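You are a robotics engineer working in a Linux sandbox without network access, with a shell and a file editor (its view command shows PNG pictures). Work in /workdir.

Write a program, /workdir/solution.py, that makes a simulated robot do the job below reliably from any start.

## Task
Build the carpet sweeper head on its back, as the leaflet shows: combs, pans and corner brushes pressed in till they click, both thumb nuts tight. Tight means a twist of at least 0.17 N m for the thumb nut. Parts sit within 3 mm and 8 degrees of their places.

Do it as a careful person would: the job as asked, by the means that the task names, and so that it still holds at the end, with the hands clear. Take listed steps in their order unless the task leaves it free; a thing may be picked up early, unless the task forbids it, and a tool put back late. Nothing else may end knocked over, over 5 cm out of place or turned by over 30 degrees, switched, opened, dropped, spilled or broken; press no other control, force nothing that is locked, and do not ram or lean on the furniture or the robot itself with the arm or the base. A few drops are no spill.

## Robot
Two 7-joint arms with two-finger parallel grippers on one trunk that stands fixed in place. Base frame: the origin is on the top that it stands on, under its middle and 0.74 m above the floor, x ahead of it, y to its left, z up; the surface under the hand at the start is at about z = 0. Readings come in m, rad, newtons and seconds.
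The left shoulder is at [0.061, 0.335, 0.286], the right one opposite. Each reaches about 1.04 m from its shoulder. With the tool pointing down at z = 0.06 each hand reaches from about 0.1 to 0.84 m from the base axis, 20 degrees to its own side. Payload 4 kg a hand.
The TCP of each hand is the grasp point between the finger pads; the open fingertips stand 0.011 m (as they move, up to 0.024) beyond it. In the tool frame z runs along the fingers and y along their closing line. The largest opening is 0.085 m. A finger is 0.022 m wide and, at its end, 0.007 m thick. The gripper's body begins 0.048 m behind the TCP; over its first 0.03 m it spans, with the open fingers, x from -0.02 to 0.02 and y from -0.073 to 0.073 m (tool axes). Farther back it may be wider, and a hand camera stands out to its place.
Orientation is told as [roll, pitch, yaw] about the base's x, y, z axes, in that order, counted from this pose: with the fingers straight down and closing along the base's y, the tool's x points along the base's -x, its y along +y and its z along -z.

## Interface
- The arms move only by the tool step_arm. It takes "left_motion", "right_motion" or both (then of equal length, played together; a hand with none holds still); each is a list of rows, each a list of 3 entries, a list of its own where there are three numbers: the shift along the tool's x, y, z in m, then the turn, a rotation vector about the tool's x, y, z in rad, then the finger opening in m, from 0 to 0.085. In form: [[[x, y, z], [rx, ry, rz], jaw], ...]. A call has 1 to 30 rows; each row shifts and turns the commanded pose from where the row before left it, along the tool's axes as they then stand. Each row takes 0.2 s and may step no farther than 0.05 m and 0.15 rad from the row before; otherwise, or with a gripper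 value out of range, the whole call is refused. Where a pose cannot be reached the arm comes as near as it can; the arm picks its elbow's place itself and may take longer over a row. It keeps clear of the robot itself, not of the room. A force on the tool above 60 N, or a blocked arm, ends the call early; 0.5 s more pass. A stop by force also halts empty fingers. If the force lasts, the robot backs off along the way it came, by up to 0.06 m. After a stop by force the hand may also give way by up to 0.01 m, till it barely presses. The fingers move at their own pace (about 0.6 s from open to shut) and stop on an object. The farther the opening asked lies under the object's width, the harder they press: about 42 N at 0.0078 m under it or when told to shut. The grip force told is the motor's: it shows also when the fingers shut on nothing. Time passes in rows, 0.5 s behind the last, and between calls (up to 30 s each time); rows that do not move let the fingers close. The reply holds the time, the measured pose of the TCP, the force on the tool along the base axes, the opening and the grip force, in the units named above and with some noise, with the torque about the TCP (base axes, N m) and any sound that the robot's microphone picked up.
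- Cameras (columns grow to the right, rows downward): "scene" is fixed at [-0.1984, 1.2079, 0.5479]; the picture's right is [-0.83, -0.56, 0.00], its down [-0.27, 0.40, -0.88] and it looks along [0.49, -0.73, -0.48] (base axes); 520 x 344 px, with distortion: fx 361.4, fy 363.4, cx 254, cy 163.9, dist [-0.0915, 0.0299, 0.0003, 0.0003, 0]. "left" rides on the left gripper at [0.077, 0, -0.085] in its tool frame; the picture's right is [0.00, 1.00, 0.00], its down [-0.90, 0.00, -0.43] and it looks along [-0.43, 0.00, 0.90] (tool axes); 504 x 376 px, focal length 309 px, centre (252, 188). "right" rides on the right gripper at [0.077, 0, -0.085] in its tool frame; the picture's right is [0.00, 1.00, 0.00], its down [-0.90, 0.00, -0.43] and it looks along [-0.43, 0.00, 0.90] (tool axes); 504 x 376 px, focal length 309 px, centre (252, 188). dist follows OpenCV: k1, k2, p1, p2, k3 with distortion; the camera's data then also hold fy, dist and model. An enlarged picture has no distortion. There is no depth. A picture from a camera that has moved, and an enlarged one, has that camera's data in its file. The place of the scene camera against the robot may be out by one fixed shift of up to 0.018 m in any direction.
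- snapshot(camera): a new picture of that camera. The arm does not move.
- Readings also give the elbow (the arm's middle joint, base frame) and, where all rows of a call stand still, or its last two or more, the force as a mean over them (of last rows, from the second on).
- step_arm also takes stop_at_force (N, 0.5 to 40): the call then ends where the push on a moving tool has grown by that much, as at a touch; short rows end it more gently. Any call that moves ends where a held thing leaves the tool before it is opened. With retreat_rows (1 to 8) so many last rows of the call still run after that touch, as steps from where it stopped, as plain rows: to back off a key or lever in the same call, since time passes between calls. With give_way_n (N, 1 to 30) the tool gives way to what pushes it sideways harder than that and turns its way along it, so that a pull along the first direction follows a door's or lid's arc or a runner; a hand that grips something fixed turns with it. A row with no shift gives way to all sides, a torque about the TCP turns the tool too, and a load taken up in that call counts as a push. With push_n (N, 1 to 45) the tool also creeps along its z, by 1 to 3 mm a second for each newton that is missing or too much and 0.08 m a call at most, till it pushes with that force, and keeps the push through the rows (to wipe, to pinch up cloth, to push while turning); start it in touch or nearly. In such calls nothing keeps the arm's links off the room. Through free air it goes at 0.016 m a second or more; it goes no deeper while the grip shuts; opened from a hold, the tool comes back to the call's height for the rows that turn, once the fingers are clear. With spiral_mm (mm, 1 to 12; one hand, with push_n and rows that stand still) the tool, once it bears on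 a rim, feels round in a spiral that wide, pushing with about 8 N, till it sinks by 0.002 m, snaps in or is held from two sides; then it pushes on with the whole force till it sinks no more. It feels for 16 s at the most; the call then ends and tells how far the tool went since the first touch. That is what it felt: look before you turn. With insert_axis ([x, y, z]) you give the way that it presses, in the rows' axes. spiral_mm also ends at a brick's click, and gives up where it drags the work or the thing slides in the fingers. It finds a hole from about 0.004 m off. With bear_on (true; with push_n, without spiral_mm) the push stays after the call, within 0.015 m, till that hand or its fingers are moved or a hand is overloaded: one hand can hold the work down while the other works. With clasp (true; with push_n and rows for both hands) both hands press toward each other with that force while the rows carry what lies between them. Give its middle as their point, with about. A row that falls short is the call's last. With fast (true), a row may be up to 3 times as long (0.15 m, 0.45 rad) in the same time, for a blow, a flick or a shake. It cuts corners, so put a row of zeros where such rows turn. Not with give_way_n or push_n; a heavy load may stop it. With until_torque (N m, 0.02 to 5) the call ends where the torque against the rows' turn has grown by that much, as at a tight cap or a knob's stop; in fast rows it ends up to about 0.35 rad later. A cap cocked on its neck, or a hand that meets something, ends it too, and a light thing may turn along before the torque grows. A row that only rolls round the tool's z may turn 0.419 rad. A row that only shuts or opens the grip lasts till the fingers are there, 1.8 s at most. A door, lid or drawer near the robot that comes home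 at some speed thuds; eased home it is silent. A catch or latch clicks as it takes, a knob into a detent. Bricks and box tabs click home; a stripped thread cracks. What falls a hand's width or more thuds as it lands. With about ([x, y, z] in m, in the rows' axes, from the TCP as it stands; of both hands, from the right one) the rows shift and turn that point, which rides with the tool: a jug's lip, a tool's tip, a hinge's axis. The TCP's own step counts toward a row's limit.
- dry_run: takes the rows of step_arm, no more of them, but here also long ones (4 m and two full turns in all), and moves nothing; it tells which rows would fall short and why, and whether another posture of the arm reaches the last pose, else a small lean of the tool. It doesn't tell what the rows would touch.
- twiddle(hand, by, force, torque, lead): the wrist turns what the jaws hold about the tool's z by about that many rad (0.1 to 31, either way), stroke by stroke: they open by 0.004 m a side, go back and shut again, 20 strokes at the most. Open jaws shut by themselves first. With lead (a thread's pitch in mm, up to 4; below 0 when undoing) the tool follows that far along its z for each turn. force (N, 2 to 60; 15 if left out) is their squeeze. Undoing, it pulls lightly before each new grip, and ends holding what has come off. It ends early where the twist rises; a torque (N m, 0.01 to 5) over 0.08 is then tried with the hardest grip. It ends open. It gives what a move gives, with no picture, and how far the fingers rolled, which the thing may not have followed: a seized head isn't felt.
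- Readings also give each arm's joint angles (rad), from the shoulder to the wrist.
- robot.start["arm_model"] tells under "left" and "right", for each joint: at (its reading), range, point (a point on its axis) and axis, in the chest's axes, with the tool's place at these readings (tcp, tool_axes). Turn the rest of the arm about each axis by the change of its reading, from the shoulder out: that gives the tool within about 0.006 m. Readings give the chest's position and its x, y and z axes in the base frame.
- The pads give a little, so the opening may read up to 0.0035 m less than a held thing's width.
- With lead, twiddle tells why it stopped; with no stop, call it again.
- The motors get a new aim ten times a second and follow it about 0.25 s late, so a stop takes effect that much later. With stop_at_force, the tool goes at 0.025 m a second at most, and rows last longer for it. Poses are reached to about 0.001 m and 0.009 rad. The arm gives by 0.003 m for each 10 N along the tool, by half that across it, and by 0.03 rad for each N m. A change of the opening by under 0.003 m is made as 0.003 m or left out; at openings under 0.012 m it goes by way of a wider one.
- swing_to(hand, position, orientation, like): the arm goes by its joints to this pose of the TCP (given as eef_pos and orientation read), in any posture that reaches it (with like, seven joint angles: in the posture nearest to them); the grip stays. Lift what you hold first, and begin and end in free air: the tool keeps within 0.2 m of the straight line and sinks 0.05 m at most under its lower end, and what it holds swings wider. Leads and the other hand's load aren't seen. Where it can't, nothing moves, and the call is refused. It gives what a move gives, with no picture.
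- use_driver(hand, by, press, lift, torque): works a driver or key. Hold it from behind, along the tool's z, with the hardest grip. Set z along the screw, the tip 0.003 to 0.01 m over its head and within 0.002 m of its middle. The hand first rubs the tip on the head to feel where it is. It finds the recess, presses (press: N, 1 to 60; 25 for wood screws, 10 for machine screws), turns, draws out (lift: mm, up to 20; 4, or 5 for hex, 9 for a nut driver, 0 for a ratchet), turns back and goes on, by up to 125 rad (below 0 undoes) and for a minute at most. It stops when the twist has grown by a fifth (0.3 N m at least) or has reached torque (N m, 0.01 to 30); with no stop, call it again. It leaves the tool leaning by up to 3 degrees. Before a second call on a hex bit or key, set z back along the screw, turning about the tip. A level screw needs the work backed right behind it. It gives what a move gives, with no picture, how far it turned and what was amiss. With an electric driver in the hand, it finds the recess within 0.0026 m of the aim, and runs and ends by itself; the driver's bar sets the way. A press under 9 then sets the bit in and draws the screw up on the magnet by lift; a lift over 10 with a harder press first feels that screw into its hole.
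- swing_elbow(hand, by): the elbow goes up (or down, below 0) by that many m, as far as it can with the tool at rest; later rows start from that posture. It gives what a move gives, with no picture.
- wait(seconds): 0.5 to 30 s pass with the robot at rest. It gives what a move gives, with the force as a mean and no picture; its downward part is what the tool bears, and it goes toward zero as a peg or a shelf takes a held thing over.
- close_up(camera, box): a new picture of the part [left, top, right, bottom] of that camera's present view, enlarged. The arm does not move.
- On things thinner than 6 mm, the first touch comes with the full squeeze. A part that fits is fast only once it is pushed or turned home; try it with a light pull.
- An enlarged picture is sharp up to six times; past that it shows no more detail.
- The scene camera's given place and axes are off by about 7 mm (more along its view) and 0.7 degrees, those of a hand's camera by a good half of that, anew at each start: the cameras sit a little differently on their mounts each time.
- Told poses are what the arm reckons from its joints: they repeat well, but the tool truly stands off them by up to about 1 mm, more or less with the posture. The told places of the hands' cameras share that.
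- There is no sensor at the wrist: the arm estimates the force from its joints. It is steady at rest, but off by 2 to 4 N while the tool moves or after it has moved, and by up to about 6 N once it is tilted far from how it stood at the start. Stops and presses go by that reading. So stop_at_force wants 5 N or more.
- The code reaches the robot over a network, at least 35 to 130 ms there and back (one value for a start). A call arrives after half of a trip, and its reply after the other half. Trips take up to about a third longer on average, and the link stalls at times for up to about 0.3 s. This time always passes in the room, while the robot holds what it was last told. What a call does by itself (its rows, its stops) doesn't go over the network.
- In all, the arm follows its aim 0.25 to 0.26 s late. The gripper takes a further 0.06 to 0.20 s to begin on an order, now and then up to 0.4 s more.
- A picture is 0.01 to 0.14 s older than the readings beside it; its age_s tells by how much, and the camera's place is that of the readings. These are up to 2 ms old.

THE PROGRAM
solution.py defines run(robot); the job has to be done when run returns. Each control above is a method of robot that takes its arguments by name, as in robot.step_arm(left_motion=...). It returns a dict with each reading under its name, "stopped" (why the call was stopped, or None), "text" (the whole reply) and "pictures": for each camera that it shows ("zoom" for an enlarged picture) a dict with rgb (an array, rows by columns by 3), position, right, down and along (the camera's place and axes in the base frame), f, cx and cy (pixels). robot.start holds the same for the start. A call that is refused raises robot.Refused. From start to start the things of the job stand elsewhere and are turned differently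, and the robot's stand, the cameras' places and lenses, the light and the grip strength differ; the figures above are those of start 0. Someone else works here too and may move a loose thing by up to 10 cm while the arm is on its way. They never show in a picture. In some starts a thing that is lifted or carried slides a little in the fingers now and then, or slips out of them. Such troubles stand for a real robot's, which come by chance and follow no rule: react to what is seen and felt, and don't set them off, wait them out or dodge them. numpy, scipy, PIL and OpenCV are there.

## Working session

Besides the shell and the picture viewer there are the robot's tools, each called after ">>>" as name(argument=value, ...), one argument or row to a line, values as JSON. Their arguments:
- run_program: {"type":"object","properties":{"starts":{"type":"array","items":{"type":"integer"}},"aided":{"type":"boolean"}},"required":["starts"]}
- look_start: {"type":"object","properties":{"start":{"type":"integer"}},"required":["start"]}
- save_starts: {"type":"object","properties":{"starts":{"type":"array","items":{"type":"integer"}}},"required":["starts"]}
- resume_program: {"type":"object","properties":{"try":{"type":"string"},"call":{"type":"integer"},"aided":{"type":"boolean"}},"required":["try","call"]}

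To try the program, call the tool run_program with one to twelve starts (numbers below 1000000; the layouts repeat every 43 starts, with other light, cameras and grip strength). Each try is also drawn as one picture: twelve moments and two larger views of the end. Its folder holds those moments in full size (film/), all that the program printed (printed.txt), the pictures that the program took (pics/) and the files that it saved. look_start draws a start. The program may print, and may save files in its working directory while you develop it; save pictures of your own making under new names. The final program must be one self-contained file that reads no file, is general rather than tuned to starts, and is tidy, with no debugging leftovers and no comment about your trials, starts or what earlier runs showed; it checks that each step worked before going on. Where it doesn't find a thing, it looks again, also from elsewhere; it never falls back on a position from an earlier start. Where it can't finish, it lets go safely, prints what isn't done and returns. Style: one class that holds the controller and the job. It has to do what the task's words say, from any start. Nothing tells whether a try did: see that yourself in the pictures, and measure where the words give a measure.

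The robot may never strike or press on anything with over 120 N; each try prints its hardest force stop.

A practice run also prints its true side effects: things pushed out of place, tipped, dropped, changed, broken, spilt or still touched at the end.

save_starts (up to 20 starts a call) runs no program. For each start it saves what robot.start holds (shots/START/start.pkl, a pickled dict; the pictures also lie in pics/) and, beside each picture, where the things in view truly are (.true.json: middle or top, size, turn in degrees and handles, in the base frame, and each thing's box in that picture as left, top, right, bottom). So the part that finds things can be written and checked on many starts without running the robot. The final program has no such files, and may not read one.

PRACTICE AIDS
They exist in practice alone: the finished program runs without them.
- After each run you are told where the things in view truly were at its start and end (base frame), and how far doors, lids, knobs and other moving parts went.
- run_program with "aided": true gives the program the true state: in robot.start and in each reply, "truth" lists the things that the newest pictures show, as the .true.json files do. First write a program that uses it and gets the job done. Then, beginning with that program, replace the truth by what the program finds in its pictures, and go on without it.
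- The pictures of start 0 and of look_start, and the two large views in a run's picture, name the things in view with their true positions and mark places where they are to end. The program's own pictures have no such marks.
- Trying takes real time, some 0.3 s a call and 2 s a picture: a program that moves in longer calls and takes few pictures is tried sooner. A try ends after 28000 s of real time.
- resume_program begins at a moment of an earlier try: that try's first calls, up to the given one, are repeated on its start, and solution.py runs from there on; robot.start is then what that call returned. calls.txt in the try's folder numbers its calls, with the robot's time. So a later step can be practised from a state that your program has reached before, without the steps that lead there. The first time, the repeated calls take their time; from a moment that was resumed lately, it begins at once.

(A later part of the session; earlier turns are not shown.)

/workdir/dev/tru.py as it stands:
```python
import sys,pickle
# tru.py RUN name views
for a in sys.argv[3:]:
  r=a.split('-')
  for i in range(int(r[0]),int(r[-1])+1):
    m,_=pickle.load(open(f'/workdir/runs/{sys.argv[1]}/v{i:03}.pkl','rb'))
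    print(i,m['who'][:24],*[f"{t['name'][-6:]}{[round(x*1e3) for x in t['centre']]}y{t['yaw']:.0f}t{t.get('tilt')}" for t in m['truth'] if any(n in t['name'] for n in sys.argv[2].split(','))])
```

```bash
cd /workdir; sed -n 400,775p src/6_builder.py
```

```text
            self.lose(parts[i], "is out of reach")
        hand, parts[i].goal = plans[i][j].hand, seats[j]
        self.take(parts[i], plans[i][j])
        self.go(hand, shift(z=0.03) @ self.tool(hand), pace=0.2)

    def take(self, part, plan):
        """Come in on a resting part, looking at it twice on the way, and grip it."""
        hand, grip = plan.hand, plan.grip
        part_tool = inv(part.frame) @ plan.frames[0] @ grip.tool

        def locate(view):
            for thing in filter(None, (part.base, part)):
                self.track(view, thing)
            return part.frame @ part_tool

        self.shunned.append((hand, part.frame @ part_tool))
        tool = locate(self.look_from(hand, reachable(hand, part.frame @ part_tool @ shift(z=-0.115))))
        if (crowding(tool, grip.width, grip.slack, self.placed(part), LEEWAY) == np.inf
                or not self.in_reach(hand, [tool @ shift(z=-0.04), tool])):
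            raise Trouble(f"the {part.kind} can't be gripped that way")
        self.stand_off(hand, grip, tool)
        tool = locate(self.look(hand))
        tumbled = part.kind not in ("wheel", "roller") and (part.propped or part.frame[2, 2] < 0.9)
        self.grip(hand, part, grip, tool)
        part.regrip = tumbled or grip.cost >= 2
        self.shunned.pop()

    def stand_off(self, hand, grip, tool):
        self.jaw[hand] = max(NARROWEST, grip.width + 2 * grip.slack)
        self.go(hand, tool @ shift(z=-0.04), pace=0.6, rest=2)

    def shut(self, hand, grip, kind):
        self.set_jaw(hand, 0)
        if abs(self.opening(hand) - grip.width) > min(0.004, 0.6 * grip.width):
            raise Trouble(f"the fingers did not shut on the {kind}")

    def grip(self, hand, part, grip, tool):
        """Move in from the stand-off, shut the fingers on the part and measure how it lies between them."""
        self.settle(hand, tool @ shift(z=-0.04), 0.0008, 0.003)
        if self.feel(hand, tool):
            raise Trouble(f"the fingers met something at the {part.kind}")
        self.settle(hand, tool)
        self.shut(hand, grip, part.kind)
        view = self.look(hand)
        miss = inv(view.tool) @ tool
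        expected = view.tool @ pose(miss[:3, 3] * (1, 0, 1), turn_of(miss) * (0, 1, 0)) @ inv(tool) @ part.frame
        blockers = self.blockers(view, part)
        frame, share = fit_edges(part.kind, expected, [view], TUMBLED if part.propped else GRIPPED,
                                 blockers, plumb(view.tool))
        if share < 0.25:
            raise Trouble(f"the {part.kind} is not seen between the fingers")
        self.things, self.held[hand] = [thing for thing in self.things if thing is not part], part
        part.tool_part, part.width, part.slack = inv(view.tool) @ frame, grip.width, grip.slack
        part.tracing, part.base = trace(BULKS[part.kind], frame, view, blockers), None
        part.regrip = part.propped = False

    def present_grip(self, hand):
        part = self.held[hand]
        return Record(tool=inv(part.tool_part), width=part.width, slack=part.slack)

    def give_up_hold(self, hand, frame):
        part, self.held[hand] = self.held[hand], None
        self.relocate(self.add(part), frame)

    def release(self, hand, grip):
        """Open the fingers a little and draw them back."""
        self.set_jaw(hand, max(NARROWEST, grip.width + 2 * grip.slack))
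        self.back_off(hand)

    def let_go(self, hand, frame):
        """Leave the held part, which rests at that pose."""
        grip = self.present_grip(hand)
        self.give_up_hold(hand, frame)
        self.release(hand, grip)

    def deliver(self, hand):
        """Take the held part to its seat or, if this grip can't, a stage nearer."""
        part, grip, things = self.held[hand], self.present_grip(hand), self.placed()
        place = self.housing.frame @ part.goal.place
        self.park(OTHER[hand])
        if not part.regrip:
            if part.kind == "nut":
                frame, sweep = screwing_arc(hand, place, grip, things)
            else:
                frame, sweep = best_hold(hand, part.kind, place, grip, things, self.shunned, LEEWAY)[1], 0
            if frame is not None:
                return self.insert(hand, frame, sweep)
        spot = find_relay(hand, part.kind, grip, resting(part.kind), place, things, self.overview)
        meeting = self.plan_meeting(hand, place) if spot is None else None
        if meeting:
            return self.hand_over(hand, meeting)
        for rest in TIPPED_RESTS.get(part.kind, ()) if spot is None else ():
            spot = find_relay(hand, part.kind, grip, rest, place, things, self.overview)
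            if spot is not None:
                self.shunned.append((hand, spot @ grip.tool))
                break
        if spot is None:
            part.regrip = False
            raise Trouble(f"there is no way to bring the {part.kind} to its seat")
        return self.set_down(hand, spot)

    def set_down(self, hand, frame):
        part = self.held[hand]
        goal = frame @ inv(part.tool_part)
        self.travel(hand, self.aloft(hand, goal))
        if not self.feel(hand, shift(z=0.01) @ goal):
            self.settle(hand, shift(z=0.01) @ goal, 0.001, 0.003)
            self.touch_down(hand, 0.014)
        self.let_go(hand, laid_flat(part.kind, frame))

    def plan_meeting(self, giver, place):
        """Where the other hand can take the held part in the air, by a grip that can seat it or stand it upright."""
        kind, given = self.held[giver].kind, self.present_grip(giver)
        ranked = sorted(SEATING[kind], key=lambda grip: grip.cost + min(
            best_hold(OTHER[giver], kind, place, grip, self.placed())[0], 23 + 3 * grip.tool[2, 2]))
        return next(filter(None, (find_meeting(giver, given, kind, grip, self.placed(), self.shunned)
                                  for grip in ranked[:12])), None)

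    def hand_over(self, giver, meeting):
        taker, part, given, grip = OTHER[giver], self.held[giver], self.present_grip(giver), meeting.grip
        self.shunned.append((taker, meeting.taker))
        self.travel(giver, meeting.giver)
        self.travel(taker, meeting.taker @ shift(z=-0.11))
        view = self.look(taker)
        expected, blockers = self.tool(giver) @ part.tool_part, self.blockers(view, part)
        outline = align(BULKS[part.kind], expected, [view], PASSED, self.tool(giver), blockers, COLOURS[part.kind])[0]
        guesses = (expected, PASSED), (outline, np.multiply(PASSED, 0.3))
        part.frame, share = best_fit(part.kind, guesses, view, blockers, self.tool(giver))
        if share < 0.45:
            raise Trouble(f"the {taker} hand does not see the {part.kind}")
        tool = part.frame @ given.tool @ inv(meeting.giver) @ meeting.taker
        self.stand_off(taker, grip, tool)
        self.grip(taker, part, grip, tool)
        self.held[giver] = None
        self.shunned.pop()
        self.release(giver, given)
        self.back_off(giver, 0.06, pace=1)

    def drag(self, plan):
        """Slide the housing over the table, and look where it has come to stand."""
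        hand, housing = plan.hand, self.housing
        self.take(housing, plan)
        try:
            self.go(hand, plan.goal @ inv(upright(housing.frame)) @ self.tool(hand),
                    pace=0.05, rest=2, stop_at_force=25)
        finally:
            if self.held[hand]:
                self.let_go(hand, upright(self.tool(hand) @ housing.tool_part))
        self.track(self.look_at(housing.frame[:3, 3], 0.4), housing)

    def make_room(self, seats):
        """Drag the housing a little if that brings these seats within better reach. Tells whether it did."""
        plan = find_room(self.housing, self.home, seats, self.placed(self.housing), self.shunned)
        if plan:
            self.drag(plan)
        return plan is not None

    def bring_home(self):
        """Drag the housing back if the work has taken it far from where it stood."""
        if self.housing.lost:
            self.find_again(self.housing)
        for _ in range(3):
            miss = inv(self.home) @ self.housing.frame
            if norm(miss[:2, 3]) < 0.035 and norm(turn_of(miss)) < 0.35:
                return
            plans = (drag_plan(self.housing, self.home @ pose(rest * miss[:3, 3], rest * turn_of(miss)),
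                               self.placed(self.housing), self.shunned) for rest in (0, 0.3, 0.6))
            plan = next(filter(None, plans), None)
            if plan:
                self.drag(plan)
        raise Trouble("the housing is not back in its place")

    # ------------------------------------------------------------ seating parts

    def overlook(self, hand, tool):
        """A free pose a little over that one from which the camera sees the most of the housing."""
        points = apply(self.housing.frame, SHAPES["housing"].points[::8])
        poses = [shift(x, y, z) @ tool for x, y, z in product((0, -0.04, 0.04), (0, -0.04, 0.04), (0.07, 0.04))]
        poses.sort(key=lambda over: gap(over, tool) + 0.01 * strain(hand, over) - in_sight(over, points))
        return next((over for over in poses if strain(hand, over) < np.inf and self.room(hand, over) > 0.012), tool)

    def take_aim(self, hand, entry):
        """Find the housing from above, come down to the entry pose, and measure part and housing in one picture."""
        self.travel(hand, self.overlook(hand, self.aloft(hand, entry())))
        view = self.look(hand)
        self.check_hold(hand, view)
        self.track(view, self.housing)
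        self.go(hand, self.aloft(hand, entry()), entry(), pace=0.4, rest=1)
        self.settle(hand, entry(), 0.001, 0.003)
        view = self.look(hand)
        self.check_hold(hand, view)
        guesses = [(self.housing.frame, np.multiply(STAYED, doubt)) for doubt in (1, 0.4)]
        frame, share = best_fit("housing", guesses, view, self.blockers(view, self.housing))
        if share < 0.35:
            raise Trouble("the housing is not where it just was")
        self.relocate(self.housing, frame)

    def insert(self, hand, frame, sweep):
        """Put the held part into its seat, where it is to have that pose.

        If it catches, try a little aside: away from the end that got tipped up in the fingers, or else to each side.
        """
        part, place = self.held[hand], inv(self.housing.frame) @ frame
        entry, aside = ENTRIES[part.kind][0], PROBES[0]

        def goal(height=0.0):
            return self.housing.frame @ shift(z=height) @ place @ inv(part.tool_part)

        self.shunned.append((hand, goal()))
        self.sounds = ""
        for count, probe in enumerate(PROBES):
            before = part.tool_part
            self.take_aim(hand, lambda: goal(entry))
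            tipping = turn_of(part.tool_part @ inv(before))[1]
            aside = aside - (np.sign(tipping) * 1.3 * MM, 0) if count and abs(tipping) > 0.025 else probe
            if crowding(goal(), part.width, part.slack, self.placed(), LEEWAY) == np.inf:
                raise Trouble(f"the {part.kind} has slid too far in the fingers")
            if not self.in_reach(hand, [goal()]):
                raise Trouble(f"the {hand} hand does not reach the seat of the {part.kind}")
            if self.lower(hand, pose(plumb(goal())[:3, :2] @ aside) @ goal()):
                break
        else:
            part.regrip = True
            raise Trouble(f"the {part.kind} does not go into its seat")
        self.shunned.pop()
        if part.kind == "nut":
            return self.tighten(hand, sweep)
        part.base, part.seat = self.housing, part.goal
        self.let_go(hand, self.housing.frame @ part.seat.place)
        if part.kind in LAID_IN:
            self.confirm(hand, part)

    def lower(self, hand, seated):
        """Lower the held part towards the tool pose at which it is seated. Tells whether it went in."""
        kind = self.held[hand].kind

        def height():
            return self.tool(hand)[2, 3] - seated[2, 3]

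        for k, stage in enumerate(ENTRIES[kind]):
            if k and self.feel(hand, shift(z=stage) @ seated):
                return False
            self.settle(hand, shift(z=stage) @ seated)
        unloaded = self.touch_down(hand, height() + 0.005)
        if kind in LAID_IN:
            return abs(height()) < 0.0023
        if kind == "nut":
            if height() < 0.0115:
                self.move(hand, rest=2, push_n=5, spiral_mm=3)
                self.bear(hand, 1, unloaded)
            return height() < 0.0078
        return (height() < 0.0065 and self.press(hand, unloaded)) or self.clicked()

    def clicked(self):
        return "snap" in self.sounds or "click" in self.sounds

    def press(self, hand, unloaded):
        """Press harder and harder until the part clicks home. Tells whether it did."""
        for push in PUSHES:
            clicked = self.clicked()
            self.bear(hand, push, unloaded)
            if clicked:
                break
        self.bear(hand, 2, unloaded)
        return self.clicked()

    def stroke(self, hand, angle, pace):
        """Turn the gripped nut, short of the wrist's stop and under a push that keeps the housing from turning along.

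        Gives how far it went, and whether the torque ended it.
        """
        start, unloaded = self.tool(hand), self.force(hand)
        angle = max(0.5, min(angle, WRIST_STOP - SIDE[hand] * self.state[f"{hand}_joint angles"][6]))
        self.bear(hand, 15, unloaded)
        stopped = self.move(hand, self.tool(hand) @ spin(z=angle), pace=pace, push_n=15, until_torque=TIGHT)
        self.bear(hand, 0, unloaded)
        return turn_of(inv(start) @ self.tool(hand))[2], "torque" in (stopped or "")

    def tighten(self, hand, sweep):
        """Run the held nut down its stud until it bears the torque thrice in a row, the fingertips off the guard."""
        nut, grip, ready = self.held[hand], self.present_grip(hand), self.tool(hand)
        ready[:3, 3] = *(ready @ nut.tool_part)[:2, 3], nut.goal.place[2, 3] + fingertip(grip.width) + 0.005
        self.relocate(self.housing, shift(*(ready - self.housing.frame @ nut.goal.place)[:2, 3]) @ self.housing.frame)
        self.give_up_hold(hand, self.housing.frame @ nut.goal.place)
        nut.lost = True
        turned, stops = self.stroke(hand, sweep, 0.6)
        while turned < WHOLE_THREAD and stops < 3:
            self.set_jaw(hand, grip.width + 2 * grip.slack)
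            self.go(hand, ready, rest=1)
            self.settle(hand, ready, 0.001, 0.001)
            self.shut(hand, grip, "nut")
            angle, resisted = self.stroke(hand, 0.9, 0.25) if stops else self.stroke(hand, sweep, 0.6)
            turned, stops = turned + angle, stops + 1 if resisted else 0
        self.release(hand, grip)
        if stops < 3:
            nut.lost, nut.propped, nut.frame = False, True, nut.frame @ FLIPS["nut"][1]
            raise Trouble("the nut spins freely, as it does when upside down")
        nut.lost, nut.base, nut.seat = False, self.housing, nut.goal
        self.confirm(hand, nut)

    def finish_nut(self, nut, seats):
        """Tighten a nut that sits on its stud already."""
        nut.goal = min(seats, key=lambda seat: gap(self.housing.frame @ seat.place, nut.frame))
        others = self.placed(nut)
        plan = best_grip("nut", [nut.frame], others, self.shunned, ways=SEATING["nut"])
        frame, sweep = screwing_arc(plan.hand, nut.frame, plan.grip, others) if plan.cost < np.inf else (None, 0)
        if frame is None:
            self.lose(nut, "is out of reach")
        self.take(nut, Record(hand=plan.hand, grip=plan.grip, frames=[frame]))
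        self.tighten(plan.hand, sweep)

    def confirm(self, hand, part):
        """Look whether a part that gives no click lies in its seat."""
        self.jaw[hand] = OPEN
        self.back_off(hand, 0.06, pace=1)
        view = self.look(hand)
        self.track(view, self.housing)
        frame, share = fit_edges(part.kind, part.frame, [view], ON_BASE, self.blockers(view, part), part.frame)
        miss = inv(part.frame) @ frame
        if share < 0.3 or norm(miss[:3, 3]) > 0.003 or norm(turn_of(miss)) > 0.12:
            self.lose(part, "does not lie in its seat")

    # ------------------------------------------------------------ the job

    def fill_a_seat(self, step):
        """Work on until one more seat of this step is filled."""
        seats = self.vacant(step)
        for _ in range(12):
            if len(self.vacant(step)) < max(len(seats), 1) or not seats:
                return
            needed = [self.housing] + [part.base or part for part in self.loose(seats[0].kind)]
            lost = [thing for thing in needed if thing.lost]
            holding = [hand for hand in HANDS if self.held[hand]]
            if lost:
                self.find_again(lost[0])
            elif holding:
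                self.deliver(holding[0])
            elif any(part.propped for part in self.loose(seats[0].kind)) or not self.make_room(seats):
                self.fetch(seats)
        raise Trouble(f"the {seats[0].kind} gets no nearer to its seat")

    def put_down(self, hand):
        """Put down what a hand may still hold."""
        if self.held[hand]:
            self.feel(hand, shift(z=-self.tool(hand)[2, 3]) @ self.tool(hand))
            self.let_go(hand, self.tool(hand) @ self.held[hand].tool_part)

    def persist(self, tries, action, *arguments):
        """Do something, and after each trouble withdraw and begin again. Tells whether it got done."""
        for count in range(tries):
            try:
                if count:
                    self.withdraw()
                action(*arguments)
                return True
            except Trouble as trouble:
                print(f"Trouble: {trouble}.")
        return False

    def run(self):
        going = self.persist(3, self.survey)
        for step in LEAFLET:
            while going and self.vacant(step):
                going = self.persist(10, self.fill_a_seat, step)
        for hand in HANDS:
            self.persist(5, self.put_down, hand)
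        if self.home is not None:
            self.persist(3, self.bring_home)
        for hand in HANDS:
            self.persist(5, self.park, hand)
        undone = [f"{len(self.vacant(step))} x {step[0].kind}" for step in LEAFLET if self.vacant(step)]
        print(f"Not done: {', '.join(undone)}." if undone else "The sweeper head is built.")


def run(robot):
    SweeperBuilder(robot).run()
```

```bash
cd /workdir; cat src/4_finding.py
```

```text
# ---------------------------------------------------------------- finding things

COLOURS = {"housing": "red", "rack": "wood", "cradle": "wood", "comb": "yellow", "pan": "blue", "wheel": "grey",
           "roller": "bristly", "guard": "dark", "nut": "yellow", "brush": "tufted"}
TILTS = {"comb": (0, 1.728), "brush": (0, PI / 2, PI), "nut": (0, PI / 2, PI)}
ALIKE = {"comb": ("nut",), "nut": ("comb",), "wheel": ("guard", "brush"), "guard": ("wheel", "roller")}
ON_TABLE = (0.004, 0.004, 0.0005, 0.003, 0.003, 0.03)
PROPPED = (0.002, 0.002, 0.002, 0.05, 0.05, 0.05)


def new_thing(kind, frame, base=None, seat=None, lost=False, propped=False):
    """A thing on the table, on a base or propped anyhow; with its seat, and the places where it was missed."""
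    return Record(kind=kind, frame=frame, base=base, seat=seat, lost=lost, propped=propped, mistaken=[])


def resting(kind, tilt=0.0):
    """The pose of a thing that rests on the table at the origin, tipped about its x."""
    points = apply(spin(x=tilt), SKINS[kind])
    low, high = points.min(0), points.max(0)
    return shift(0, -(low[1] + high[1]) / 2, -low[2]) @ spin(x=tilt)


def levelled(kind, frame):
    """The resting pose nearest to that pose."""
    rest = max((resting(kind, s * tilt) for tilt in TILTS.get(kind, [0]) for s in BOTH),
               key=lambda rest: rest[2, :3] @ frame[2, :3])
    return upright(frame @ inv(rest)) @ rest


def laid_flat(kind, frame):
    """The resting pose that a part at that pose, or at one that looks the same, is nearest to."""
    return min((levelled(kind, same) for same in frame @ SYMMETRIES[kind]), key=lambda flat: apart(kind, flat, frame))


def apart(kind, a, b):
    """How far a part at one pose stands out from itself at another."""
    return distance(BULKS[kind], apply(inv(a) @ b, SKINS[kind][::7])).max()


def contents(kind, frame):
    """Kind and pose of the parts that a full holder bears."""
    if kind == "rack":
        return [("wheel", frame @ shift(x * MM, 0, 0.030)) for x in RACK_SLOTS]
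    return [("roller", frame @ shift(0, s * 0.036, 0.028)) for s in BOTH if kind == "cradle"]


def placed(trials, points):
    """The points, turned and shifted on the table by each trial (x, y, yaw)."""
    flat = (points[:, 0] + 1j * points[:, 1]) * np.exp(1j * trials[:, 2:]) + trials[:, :1] + 1j * trials[:, 1:2]
    return np.stack([flat.real, flat.imag, np.broadcast_to(points[:, 2], flat.shape)], -1)


def coverage(views, colour, points):
    """For each set of points, the share of their sightings that show the colour."""
    total = count = 0
    for view in views:
        values = sample(colour_mask(view, colour), project(view, points), outside=np.nan)
        total, count = total + np.nansum(values, -1), count + np.isfinite(values).sum(-1)
    return total / np.maximum(count, 0.8 * points.shape[-2])


def best_places(views, colour, inside, outside, trials, spread, turns=(0,)):
    """Near the best trial, turned each way, the place where only the inside points show the colour."""
    def score(some):
        return coverage(views, colour, placed(some, inside)) - 0.7 * coverage(views, colour, placed(some, outside))

    for start in trials[score(trials).argmax()] + np.outer(turns, (0, 0, 1)):
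        change, best = search(lambda some, _: score(start + some), np.array(spread), count=200)
        x, y, yaw = start + change
        yield pose((x, y, 0), (0, 0, yaw)), best


@lru_cache(maxsize=None)
def probes(kind, tilt):
    """Points within a resting thing, and points on the table around it."""
    rest, shape = resting(kind, tilt), SHAPES[kind]
    reach = shape.radius + 0.02
    ground = np.random.default_rng(0).uniform((-reach, -reach, 0), (reach, reach, 0), (4000, 3))
    outline = apply(rest, SKINS[kind])[:, :2]
    away = cKDTree(outline).query(ground[:, :2])[0]
    return apply(rest, shape.filling), ground[(away > 0.004) & (away < 0.011)][:60]


def shown_share(view, points):
    """The share of the points that lie in the picture and not behind the fingers."""
    return np.isfinite(sample(colour_mask(view, "red"), project(view, points)[None], outside=np.nan)).mean()


def sightings(kind, views, tilts, others, near=None, within=0.0):
    """Things of a kind that rest on the table beside the others, the likeliest first.

    With near, only those within that distance of this pose.
    """
    shape, colour, random, found = SHAPES[kind], COLOURS[kind], np.random.default_rng(2), []
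    size = np.sort(shape.high - shape.low)
    for view in views:
        mask = cv2.morphologyEx(np.uint8(colour_mask(view, colour) == 1), cv2.MORPH_CLOSE,
                                patch(view, 0.018 if kind == "rack" else 0.004))
        count, labels, stats, _ = cv2.connectedComponentsWithStats(mask)
        areas = stats[:, cv2.CC_STAT_AREA] * (view.camera[2, 3] / view.f) ** 2 / (size[1] * size[2])
        for label in np.flatnonzero((areas > 0.08) & (areas < 12) & (np.arange(count) > 0)):
            pixels = random.permutation(np.argwhere(labels == label)[:, ::-1])[:500]
            spots = on_level(view, pixels, size[0] / 2)
            spots = spots[~covered(view, spots, bulks(others), grow=0.002)]
            if near is not None:
                spots = spots[norm(spots[:, :2] - near[:2, 3], axis=1) < within + shape.radius]
            for _ in range(3):
                spots = spots[~covered(view, spots, bulks(found), grow=0.006)]
                if areas[label] * len(spots) < (0.2 if areas[label] > 0.5 else 0.06) * len(pixels):
                    break
                thing = max((fit for tilt in tilts for fit in fit_blob(kind, views, tilt, spots, random)),
                            key=lambda fit: fit.quality, default=None)
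                if thing is None or thing.quality < 0.3:
                    break
                found.append(thing)
    found = [thing for thing in found if near is None or gap(thing.frame, near) < within]
    found = [thing for thing in found if stands_free(thing, views, others)]
    found.sort(key=lambda thing: -thing.quality)
    return [a for k, a in enumerate(found) if not any(overlap(a, b) for b in found[:k])]


def stands_free(thing, views, others):
    """Whether a sighting is more than a piece of some other thing."""
    points = apply(thing.frame, SHAPES[thing.kind].filling)
    return not any(overlap(thing, other, -0.002) for other in others) and any(
        shown_share(view, points) > 0.3 and covered(view, points, bulks(others)).mean() < 0.5 for view in views)


def overlap(a, b, grow=0.004):
    points = apply(inv(b.frame) @ a.frame, SHAPES[a.kind].filling)
    return np.mean(distance(BULKS[b.kind], points) < grow) > 0.15


def bulks(things):
    return [(BULKS[thing.kind], thing.frame) for thing in things]


def fit_blob(kind, views, tilt, spots, random):
    """Lay a resting thing over the spots of a coloured blob, in each way that gives about the same outline."""
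    shape, colour = SHAPES[kind], COLOURS[kind]
    shares = [shown_share(view, spots) for view in views]
    views = [views[k] for k in np.argsort(shares)[::-1][:3] if shares[k] > 0]
    trials = np.c_[spots[random.integers(len(spots), size=700), :2], random.uniform(-PI, PI, 700)]
    turns = (0, PI / 2) if kind == "housing" else (0, PI) if 0 < tilt < PI else (0,)
    for place, score in best_places(views, colour, *probes(kind, tilt), trials,
                                    (0.15 * shape.radius,) * 2 + (0.12,), turns):
        if score > 0.35:
            frame = place @ resting(kind, tilt)
            shown = [shown_share(view, apply(frame, shape.filling)) for view in views]
            fits = [measure(kind, frame, view, 2.5, [(SHAPES[part], at) for part, at in contents(kind, frame)])
                    for view, share in zip(views, shown) if share >= 0.9 * max(shown)]
            frame, quality = max(fits, key=lambda fit: np.nan_to_num(fit[1]))
            yield Record(kind=kind, frame=frame, quality=np.nan_to_num(quality) * likeness(kind, frame, views))


def measure(kind, frame, view, doubt, blockers):
    """Fit a resting thing, first to its colour's outline and then to its edges; gives pose and share of edges."""
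    spread = np.multiply(ON_TABLE, (doubt, doubt, 1, 1, 1, doubt))
    frame, outline = align(BULKS[kind], frame, [view], spread, None, blockers, COLOURS[kind])
    frame, edges = fit_edges(kind, frame, [view], np.multiply(ON_TABLE, 0.5), blockers)
    weight = {"wheel": 0, "roller": 0, "housing": 0.3}.get(kind, 0.5)
    return frame, edges if np.isnan(outline) else weight * outline + (1 - weight) * edges


def fit_edges(kind, frame, views, spread, blockers, about=None):
    """Fit a thing to its edges; a brush to the outline of its green body or, where its tufts hide that, to theirs."""
    if kind != "brush":
        return align(SHAPES[kind], frame, views, spread, about, blockers)
    eyes = apply(inv(frame), [view.camera[:3, 3] for view in views])
    oblique = [view for view, eye in zip(views, eyes) if eye[2] < 0.96 * norm(eye)]
    if oblique:
        return align(SHAPES[kind], frame, oblique, spread, about, blockers, "greenness")
    return align(BULKS[kind], frame, views, spread, about, blockers, "tufted")


def best_fit(kind, guesses, view, blockers, about=None):
    """Of the fits from several guesses, each a pose and its spread, the one that has the most edges in place."""
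    return max((fit_edges(kind, frame, [view], spread, blockers, about) for frame, spread in guesses),
               key=lambda fit: fit[1])


def likeness(kind, frame, views):
    """How well the colours within a thing's outline bear it out, from 0 to 1."""
    filling = apply(frame, SHAPES[kind].filling)[None]
    share = coverage(views, COLOURS[kind], filling)[0]
    if kind == "brush":
        share *= min(1, 0.6 + 4 * max(coverage([view], "green", filling)[0] for view in views))
        share *= min(1, 1.3 - coverage(views, "dark", filling)[0])
    return share


def evidence(kind, view, things):
    """What a picture shows of that kind's colour beside the known things, in blobs, and how far these things are."""
    alike = [thing for thing in things if thing.kind not in SHAPES or thing.kind in (kind, *ALIKE.get(kind, ()))]
    known = solidified(np.isfinite(depth_map(view, bulks(alike), 0.002)), disc(view, 0.02), disc(view, 0))
    mask = np.where(known, np.nan, colour_mask(view, COLOURS[kind]))
    count, labels = cv2.connectedComponents(solidified(mask == 1, disc(view, 0.004), disc(view, 0)))
    size = np.sort(SHAPES[kind].high - SHAPES[kind].low)
    blobs = [np.argwhere(labels == label)[:, ::-1] for label in range(1, count)]
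    blobs = [blob for blob in blobs if len(blob) * (view.camera[2, 3] / view.f) ** 2 > 0.1 * size[0] * size[2]]
    return Record(view=view, mask=mask, blobs=blobs, depth=np.minimum(depth_map(view, bulks(things), -0.001), 9),
                  outside=cv2.distanceTransform(np.uint8(mask == 0), cv2.DIST_L2, 3))


def blob_near(seen, point, reach):
    """The pixels of those blobs whose middles lie about within reach of a point."""
    eye = seen.view.camera[:3, 3]
    away = np.array([norm(blob.mean(0) - project(seen.view, point)) * norm(point - eye) / seen.view.f
                     for blob in seen.blobs])
    return np.vstack([np.zeros((0, 2))] + [blob for blob, far in zip(seen.blobs, away) if far < reach])


def misfit(kind, frames, seen, blob, tolerance):
    """For each pose, how much of the part would show where its colour doesn't, plus how much of the blob is left."""
    view, cloud = seen.view, SHAPES[kind].filling
    points = cloud @ frames[:, :3, :3].transpose(0, 2, 1) + frames[:, None, :3, 3]
    pixels, depth = project(view, points).astype(np.float32), (points - view.camera[:3, 3]) @ view.camera[:3, 2]
    scale = depth.mean(1, keepdims=True) / view.f / tolerance
    astray = sample(seen.outside, pixels, outside=0) * (depth < sample(seen.depth, pixels)) * scale
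    some = blob[::1 + len(blob) // 50].astype(np.float32)
    spare = np.sqrt(np.maximum(((pixels ** 2).sum(2)[..., None] - 2 * pixels @ some.T).min(1)
                               + (some ** 2).sum(1), 0)) * scale
    return (2 * (astray / (1 + astray)).mean(1) + (spare / (3 + spare)).sum(1) / max(1, len(some))
            + np.maximum(0.001 - points[..., 2].min(1), 0) / (10 * tolerance))


def outlined(kind, sights, starts, rounds):
    """From these poses, narrow down on the one at which a part best covers the blobs of (evidence, blob) pairs."""
    random, shape = np.random.default_rng(4), SHAPES[kind]
    middle, frames = shift(*shape.filling.mean(0)), starts
    extent = norm(np.cross(np.eye(3)[:, None], shape.filling - middle[:3, 3]), axis=2).max(1)
    for step in 0.0008 * 1.45 ** np.arange(rounds)[::-1]:
        costs = sum(misfit(kind, frames, *sight, 2 * step) for sight in sights)
        frames = frames[np.argsort(costs)[:3 + int(2500 * step)]]
        noise = np.tile(np.eye(4), (400, 1, 1))
        noise[:, :3, :3] = Rotation.from_rotvec(random.normal(size=(400, 3)) * step / extent).as_matrix()
        noise[:, :3, 3] = random.normal(size=(400, 3)) * 0.6 * step
        frames = np.r_[frames, random.choice(frames, 400) @ middle @ noise @ inv(middle)]
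    return frames[0]


def first_guesses(kind, point):
    """Poses of a part around a point, half of them nearly level."""
    random, shape = np.random.default_rng(5), SHAPES[kind]
    angles = random.uniform(-PI, PI, (2000, 3))
    angles[:1000, :2] = np.round(angles[:1000, :2] * (2 / PI, 0.3)) * PI / 2
    frames = np.tile(np.eye(4), (len(angles), 1, 1))
    frames[:, :3, :3] = Rotation.from_euler("xyz", angles).as_matrix()
    frames[:, :3, 3] = point + random.normal(size=angles.shape) * (0.2 * shape.radius, 0.2 * shape.radius, 0.015)
    return frames @ shift(*-shape.filling.mean(0))


def agreement(kind, frame, sights):
    """How well a part at that pose and the blobs cover each other, from 0 to 1."""
    shares, shape = [], SHAPES[kind]
    for seen, blob in sights:
        view, points = seen.view, apply(frame, shape.filling)
        pixels, eye = project(view, points)[None], view.camera[:3, 3]
        shown = (points - eye) @ view.camera[:3, 2] < sample(seen.depth, pixels)[0]
        inside = sample(seen.mask.astype(np.float32), pixels, outside=np.nan)[0, shown]
        ends = apply(inv(frame), eye + rays(view, blob[::1 + len(blob) // 200]))
        explained = crosses(BULKS[kind], ends, apply(inv(frame), eye), 0.0015)
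        shares.append((np.nansum(inside) / max(15, np.isfinite(inside).sum(), 0.7 * len(inside)),
                       explained.sum() / max(1, len(ends))))
    return np.mean(shares, axis=0).prod()


def strays(kind, view, things):
    """Places where a picture may show a part of that kind that is none of the things, each with its likelihood."""
    seen = evidence(kind, view, things)
    for blob in sorted(seen.blobs, key=len, reverse=True)[:8]:
        point = on_level(view, blob, 0.025).mean(0)
        sights = [(seen, blob_near(seen, point, 0.1 if kind == "roller" else 0.002))]
        frame = outlined(kind, sights, first_guesses(kind, point)[::2], 6)
        edges = fit_edges(kind, frame, [view], np.multiply(PROPPED, 2), bulks(things))[1]
        yield Record(frame=pose(point), quality=(np.nan_to_num(edges) + agreement(kind, frame, sights)) / 2)


def identify(kind, views, point, things, niches):
    """The pose of a part near a point, from close pictures: lying on the table, in one of the niches, or propped."""
    def refined(frame, propped):
        spread = np.multiply(PROPPED, 1.5) if propped else ON_TABLE
        frame = fit_edges(kind, frame, views, spread, bulks(things))[0]
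        option = new_thing(kind, frame if propped else levelled(kind, frame), propped=propped)
        edges = [fit_edges(kind, option.frame, [view], np.divide(spread, 4), bulks(things))[1] for view in views]
        sunk = np.mean(clearance(apply(option.frame, SKINS[kind]), things) < -0.001)
        option.quality = (np.mean(np.nan_to_num(edges)) + agreement(kind, option.frame, sights)) / 2 - 2 * sunk
        option.rank = (option.quality + 0.02 * option.frame[2, 2] - 0.06 * propped
                       + right_way_up(kind, option.frame, views))
        return option

    shape, middle, options = SHAPES[kind], shift(*SHAPES[kind].filling.mean(0)), []
    sights = [(seen, blob_near(seen, point, shape.radius + 0.012))
              for seen in (evidence(kind, view, things) for view in views)]
    rough = outlined(kind, sights, first_guesses(kind, point), 9)
    for turn in VARIANTS[kind]:
        frame = outlined(kind, sights, (rough @ middle @ turn @ inv(middle))[None], 1 if kind == "wheel" else 5)
        options.append(refined(max(frame @ FLIPS[kind], key=lambda flipped: flipped[2, 2]), True))
        options.append(refined(laid_flat(kind, options[-1].frame), False))
    options += [refined(niche.frame, True) for niche in niches if gap(niche.frame @ middle, rough @ middle) < 0.02]
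    best = max(options, key=lambda option: option.rank)
    found = min((niche for niche in niches if niche.base and apart(kind, niche.frame, best.frame) < 0.0022),
                key=lambda niche: apart(kind, niche.frame, best.frame), default=best)
    found.quality = best.quality
    return found


def right_way_up(kind, frame, views):
    """A bonus for a brush whose body lies where the green is; it shows mostly green only from below."""
    if kind != "brush":
        return 0
    filling = SHAPES[kind].filling
    body, tufts = (coverage(views, "green", apply(frame, filling[side * (filling[:, 2] - 0.01) > 0])[None])[0]
                   for side in BOTH)
    return 0.3 * (body - tufts + frame[2, 2] * (0.65 - (body + tufts) / 2))


def find_leaflet(views, housing):
    """The leaflet stands behind the housing; its nine red drawings give its place."""
    def face(across, up):
        return np.array([(-0.097 + 0.55 * u, a, 0.835 * u) for a in across for u in up])

    drawings = face([y + d for y in (-0.135, 0, 0.135) for d in (-0.025, 0, 0.025)],
                    [u + d for u in (0.047, 0.122, 0.214) for d in (-0.008, 0.008)])
    margins = np.r_[face((-0.205, -0.069, 0.069, 0.205), np.linspace(0.01, 0.26, 8)),
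                    face(np.linspace(-0.2, 0.2, 9), (0.003, 0.085, 0.17, 0.27))]
    behind = np.add((*housing[:2, 3], 0), (0.31, 0, 0))
    trials = np.random.default_rng(3).uniform(-1, 1, (3000, 3)) * (0.15, 0.15, 0.5) + behind
    return next(best_places(views, "inked", drawings, margins, trials, (0.02, 0.02, 0.08)))[0]
```

```bash
cd /workdir; rm -rf runs/033_*; python3 dev/trs.py 034 37 | tail -40; python3 dev/tru.py 034_start37 nut 93 94 95 96 97 98 99 100 101 102 103 104 105 106 107 108 109 110 111 112 113 114 115 116 117 118 2>&1 | tail -40; cat runs/034_start37/printed.txt
```

```text
== 034_start37
 ok ok ok ok ok ok ok ok ok | v63 c366 roller slipped out of left hand F[v64-67 cradle 1.00 e1 z28] ok ok ok ok | v94 c663 nut slipped out of right hand F[v95-98 table 0.00 e0 z12] | v104 c710 nut is not seen between fingers+ ok | v115 c916 nut spins freely, as it does when upside down | v118 c933 there is no way to bring nut to its seat+++++ | v118 c944 Not done: 1 x nut, 4 x brush
93 take/_lk mb nut[265, 201, 57]y-105t0 mb nut[336, -383, 5]y54t0
94 take/grip/_lk mb nut[265, 201, 57]y-105t0 mb nut[336, -384, 5]y60t0
95 sweep/look_at/_lk mb nut[265, 201, 57]y-105t0 mb nut[388, -265, 12]y-18t90
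96 examine/look_at/_lk mb nut[265, 201, 57]y-105t0 mb nut[388, -265, 12]y-18t90
97 examine/look_at/_lk mb nut[265, 201, 57]y-105t0 mb nut[388, -265, 12]y-18t90
98 examine/look_at/_lk mb nut[265, 201, 57]y-105t0 mb nut[388, -265, 12]y-18t90
99 take/_lk mb nut[265, 201, 57]y-105t0 mb nut[388, -265, 12]y-18t90
100 take/_lk mb nut[265, 201, 57]y-105t0 mb nut[388, -265, 12]y-18t90
101 take/grip/_lk mb nut[265, 201, 57]y-105t0 mb nut[388, -266, 12]y-17t90
102 take/_lk mb nut[265, 201, 57]y-105t0 mb nut[120, -113, 12]y121t90
103 take/_lk mb nut[265, 201, 57]y-105t0 mb nut[120, -113, 12]y121t90
104 take/grip/_lk mb nut[265, 201, 57]y-105t0 mb nut[120, -113, 12]y121t90
105 take/_lk mb nut[265, 201, 57]y-105t0 mb nut[120, -112, 12]y121t90
106 take/_lk mb nut[265, 201, 57]y-105t0 mb nut[120, -112, 12]y121t90
107 take/grip/_lk mb nut[265, 201, 57]y-105t0 mb nut[119, -112, 12]y121t90
108 take/_lk mb nut[265, 201, 57]y-105t0 mb nut[120, -112, 12]y121t90
109 take/_lk mb nut[265, 201, 57]y-105t0 mb nut[120, -112, 12]y121t90
110 take/grip/_lk mb nut[265, 201, 57]y-105t0 mb nut[120, -112, 12]y120t90
111 take/_lk mb nut[265, 201, 57]y-105t0 mb nut[450, 393, 5]y103t180
112 take/_lk mb nut[265, 201, 57]y-105t0 mb nut[450, 393, 5]y103t180
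113 take/grip/_lk mb nut[265, 201, 57]y-105t0 mb nut[450, 392, 5]y104t180
114 insert/take_aim/_lk mb nut[265, 201, 57]y-105t0 mb nut[297, 42, 157]y27t180
115 insert/take_aim/_lk mb nut[265, 201, 57]y-105t0 mb nut[258, 1, 71]y26t180
116 take/_lk mb nut[266, 197, 57]y-105t0 mb nut[258, -2, 57]y37t180
117 take/_lk mb nut[266, 197, 57]y-105t0 mb nut[258, -2, 57]y37t180
118 take/grip/_lk mb nut[266, 197, 57]y-105t0 mb nut[258, -2, 57]y37t180
# Trouble: there is no way to bring the nut to its seat.
# Trouble: there is no way to bring the nut to its seat.
# Trouble: there is no way to bring the nut to its seat.
# Trouble: there is no way to bring the nut to its seat.
# Trouble: there is no way to bring the nut to its seat.
# Not done: 1 x nut, 4 x brush.
 real 3353
```

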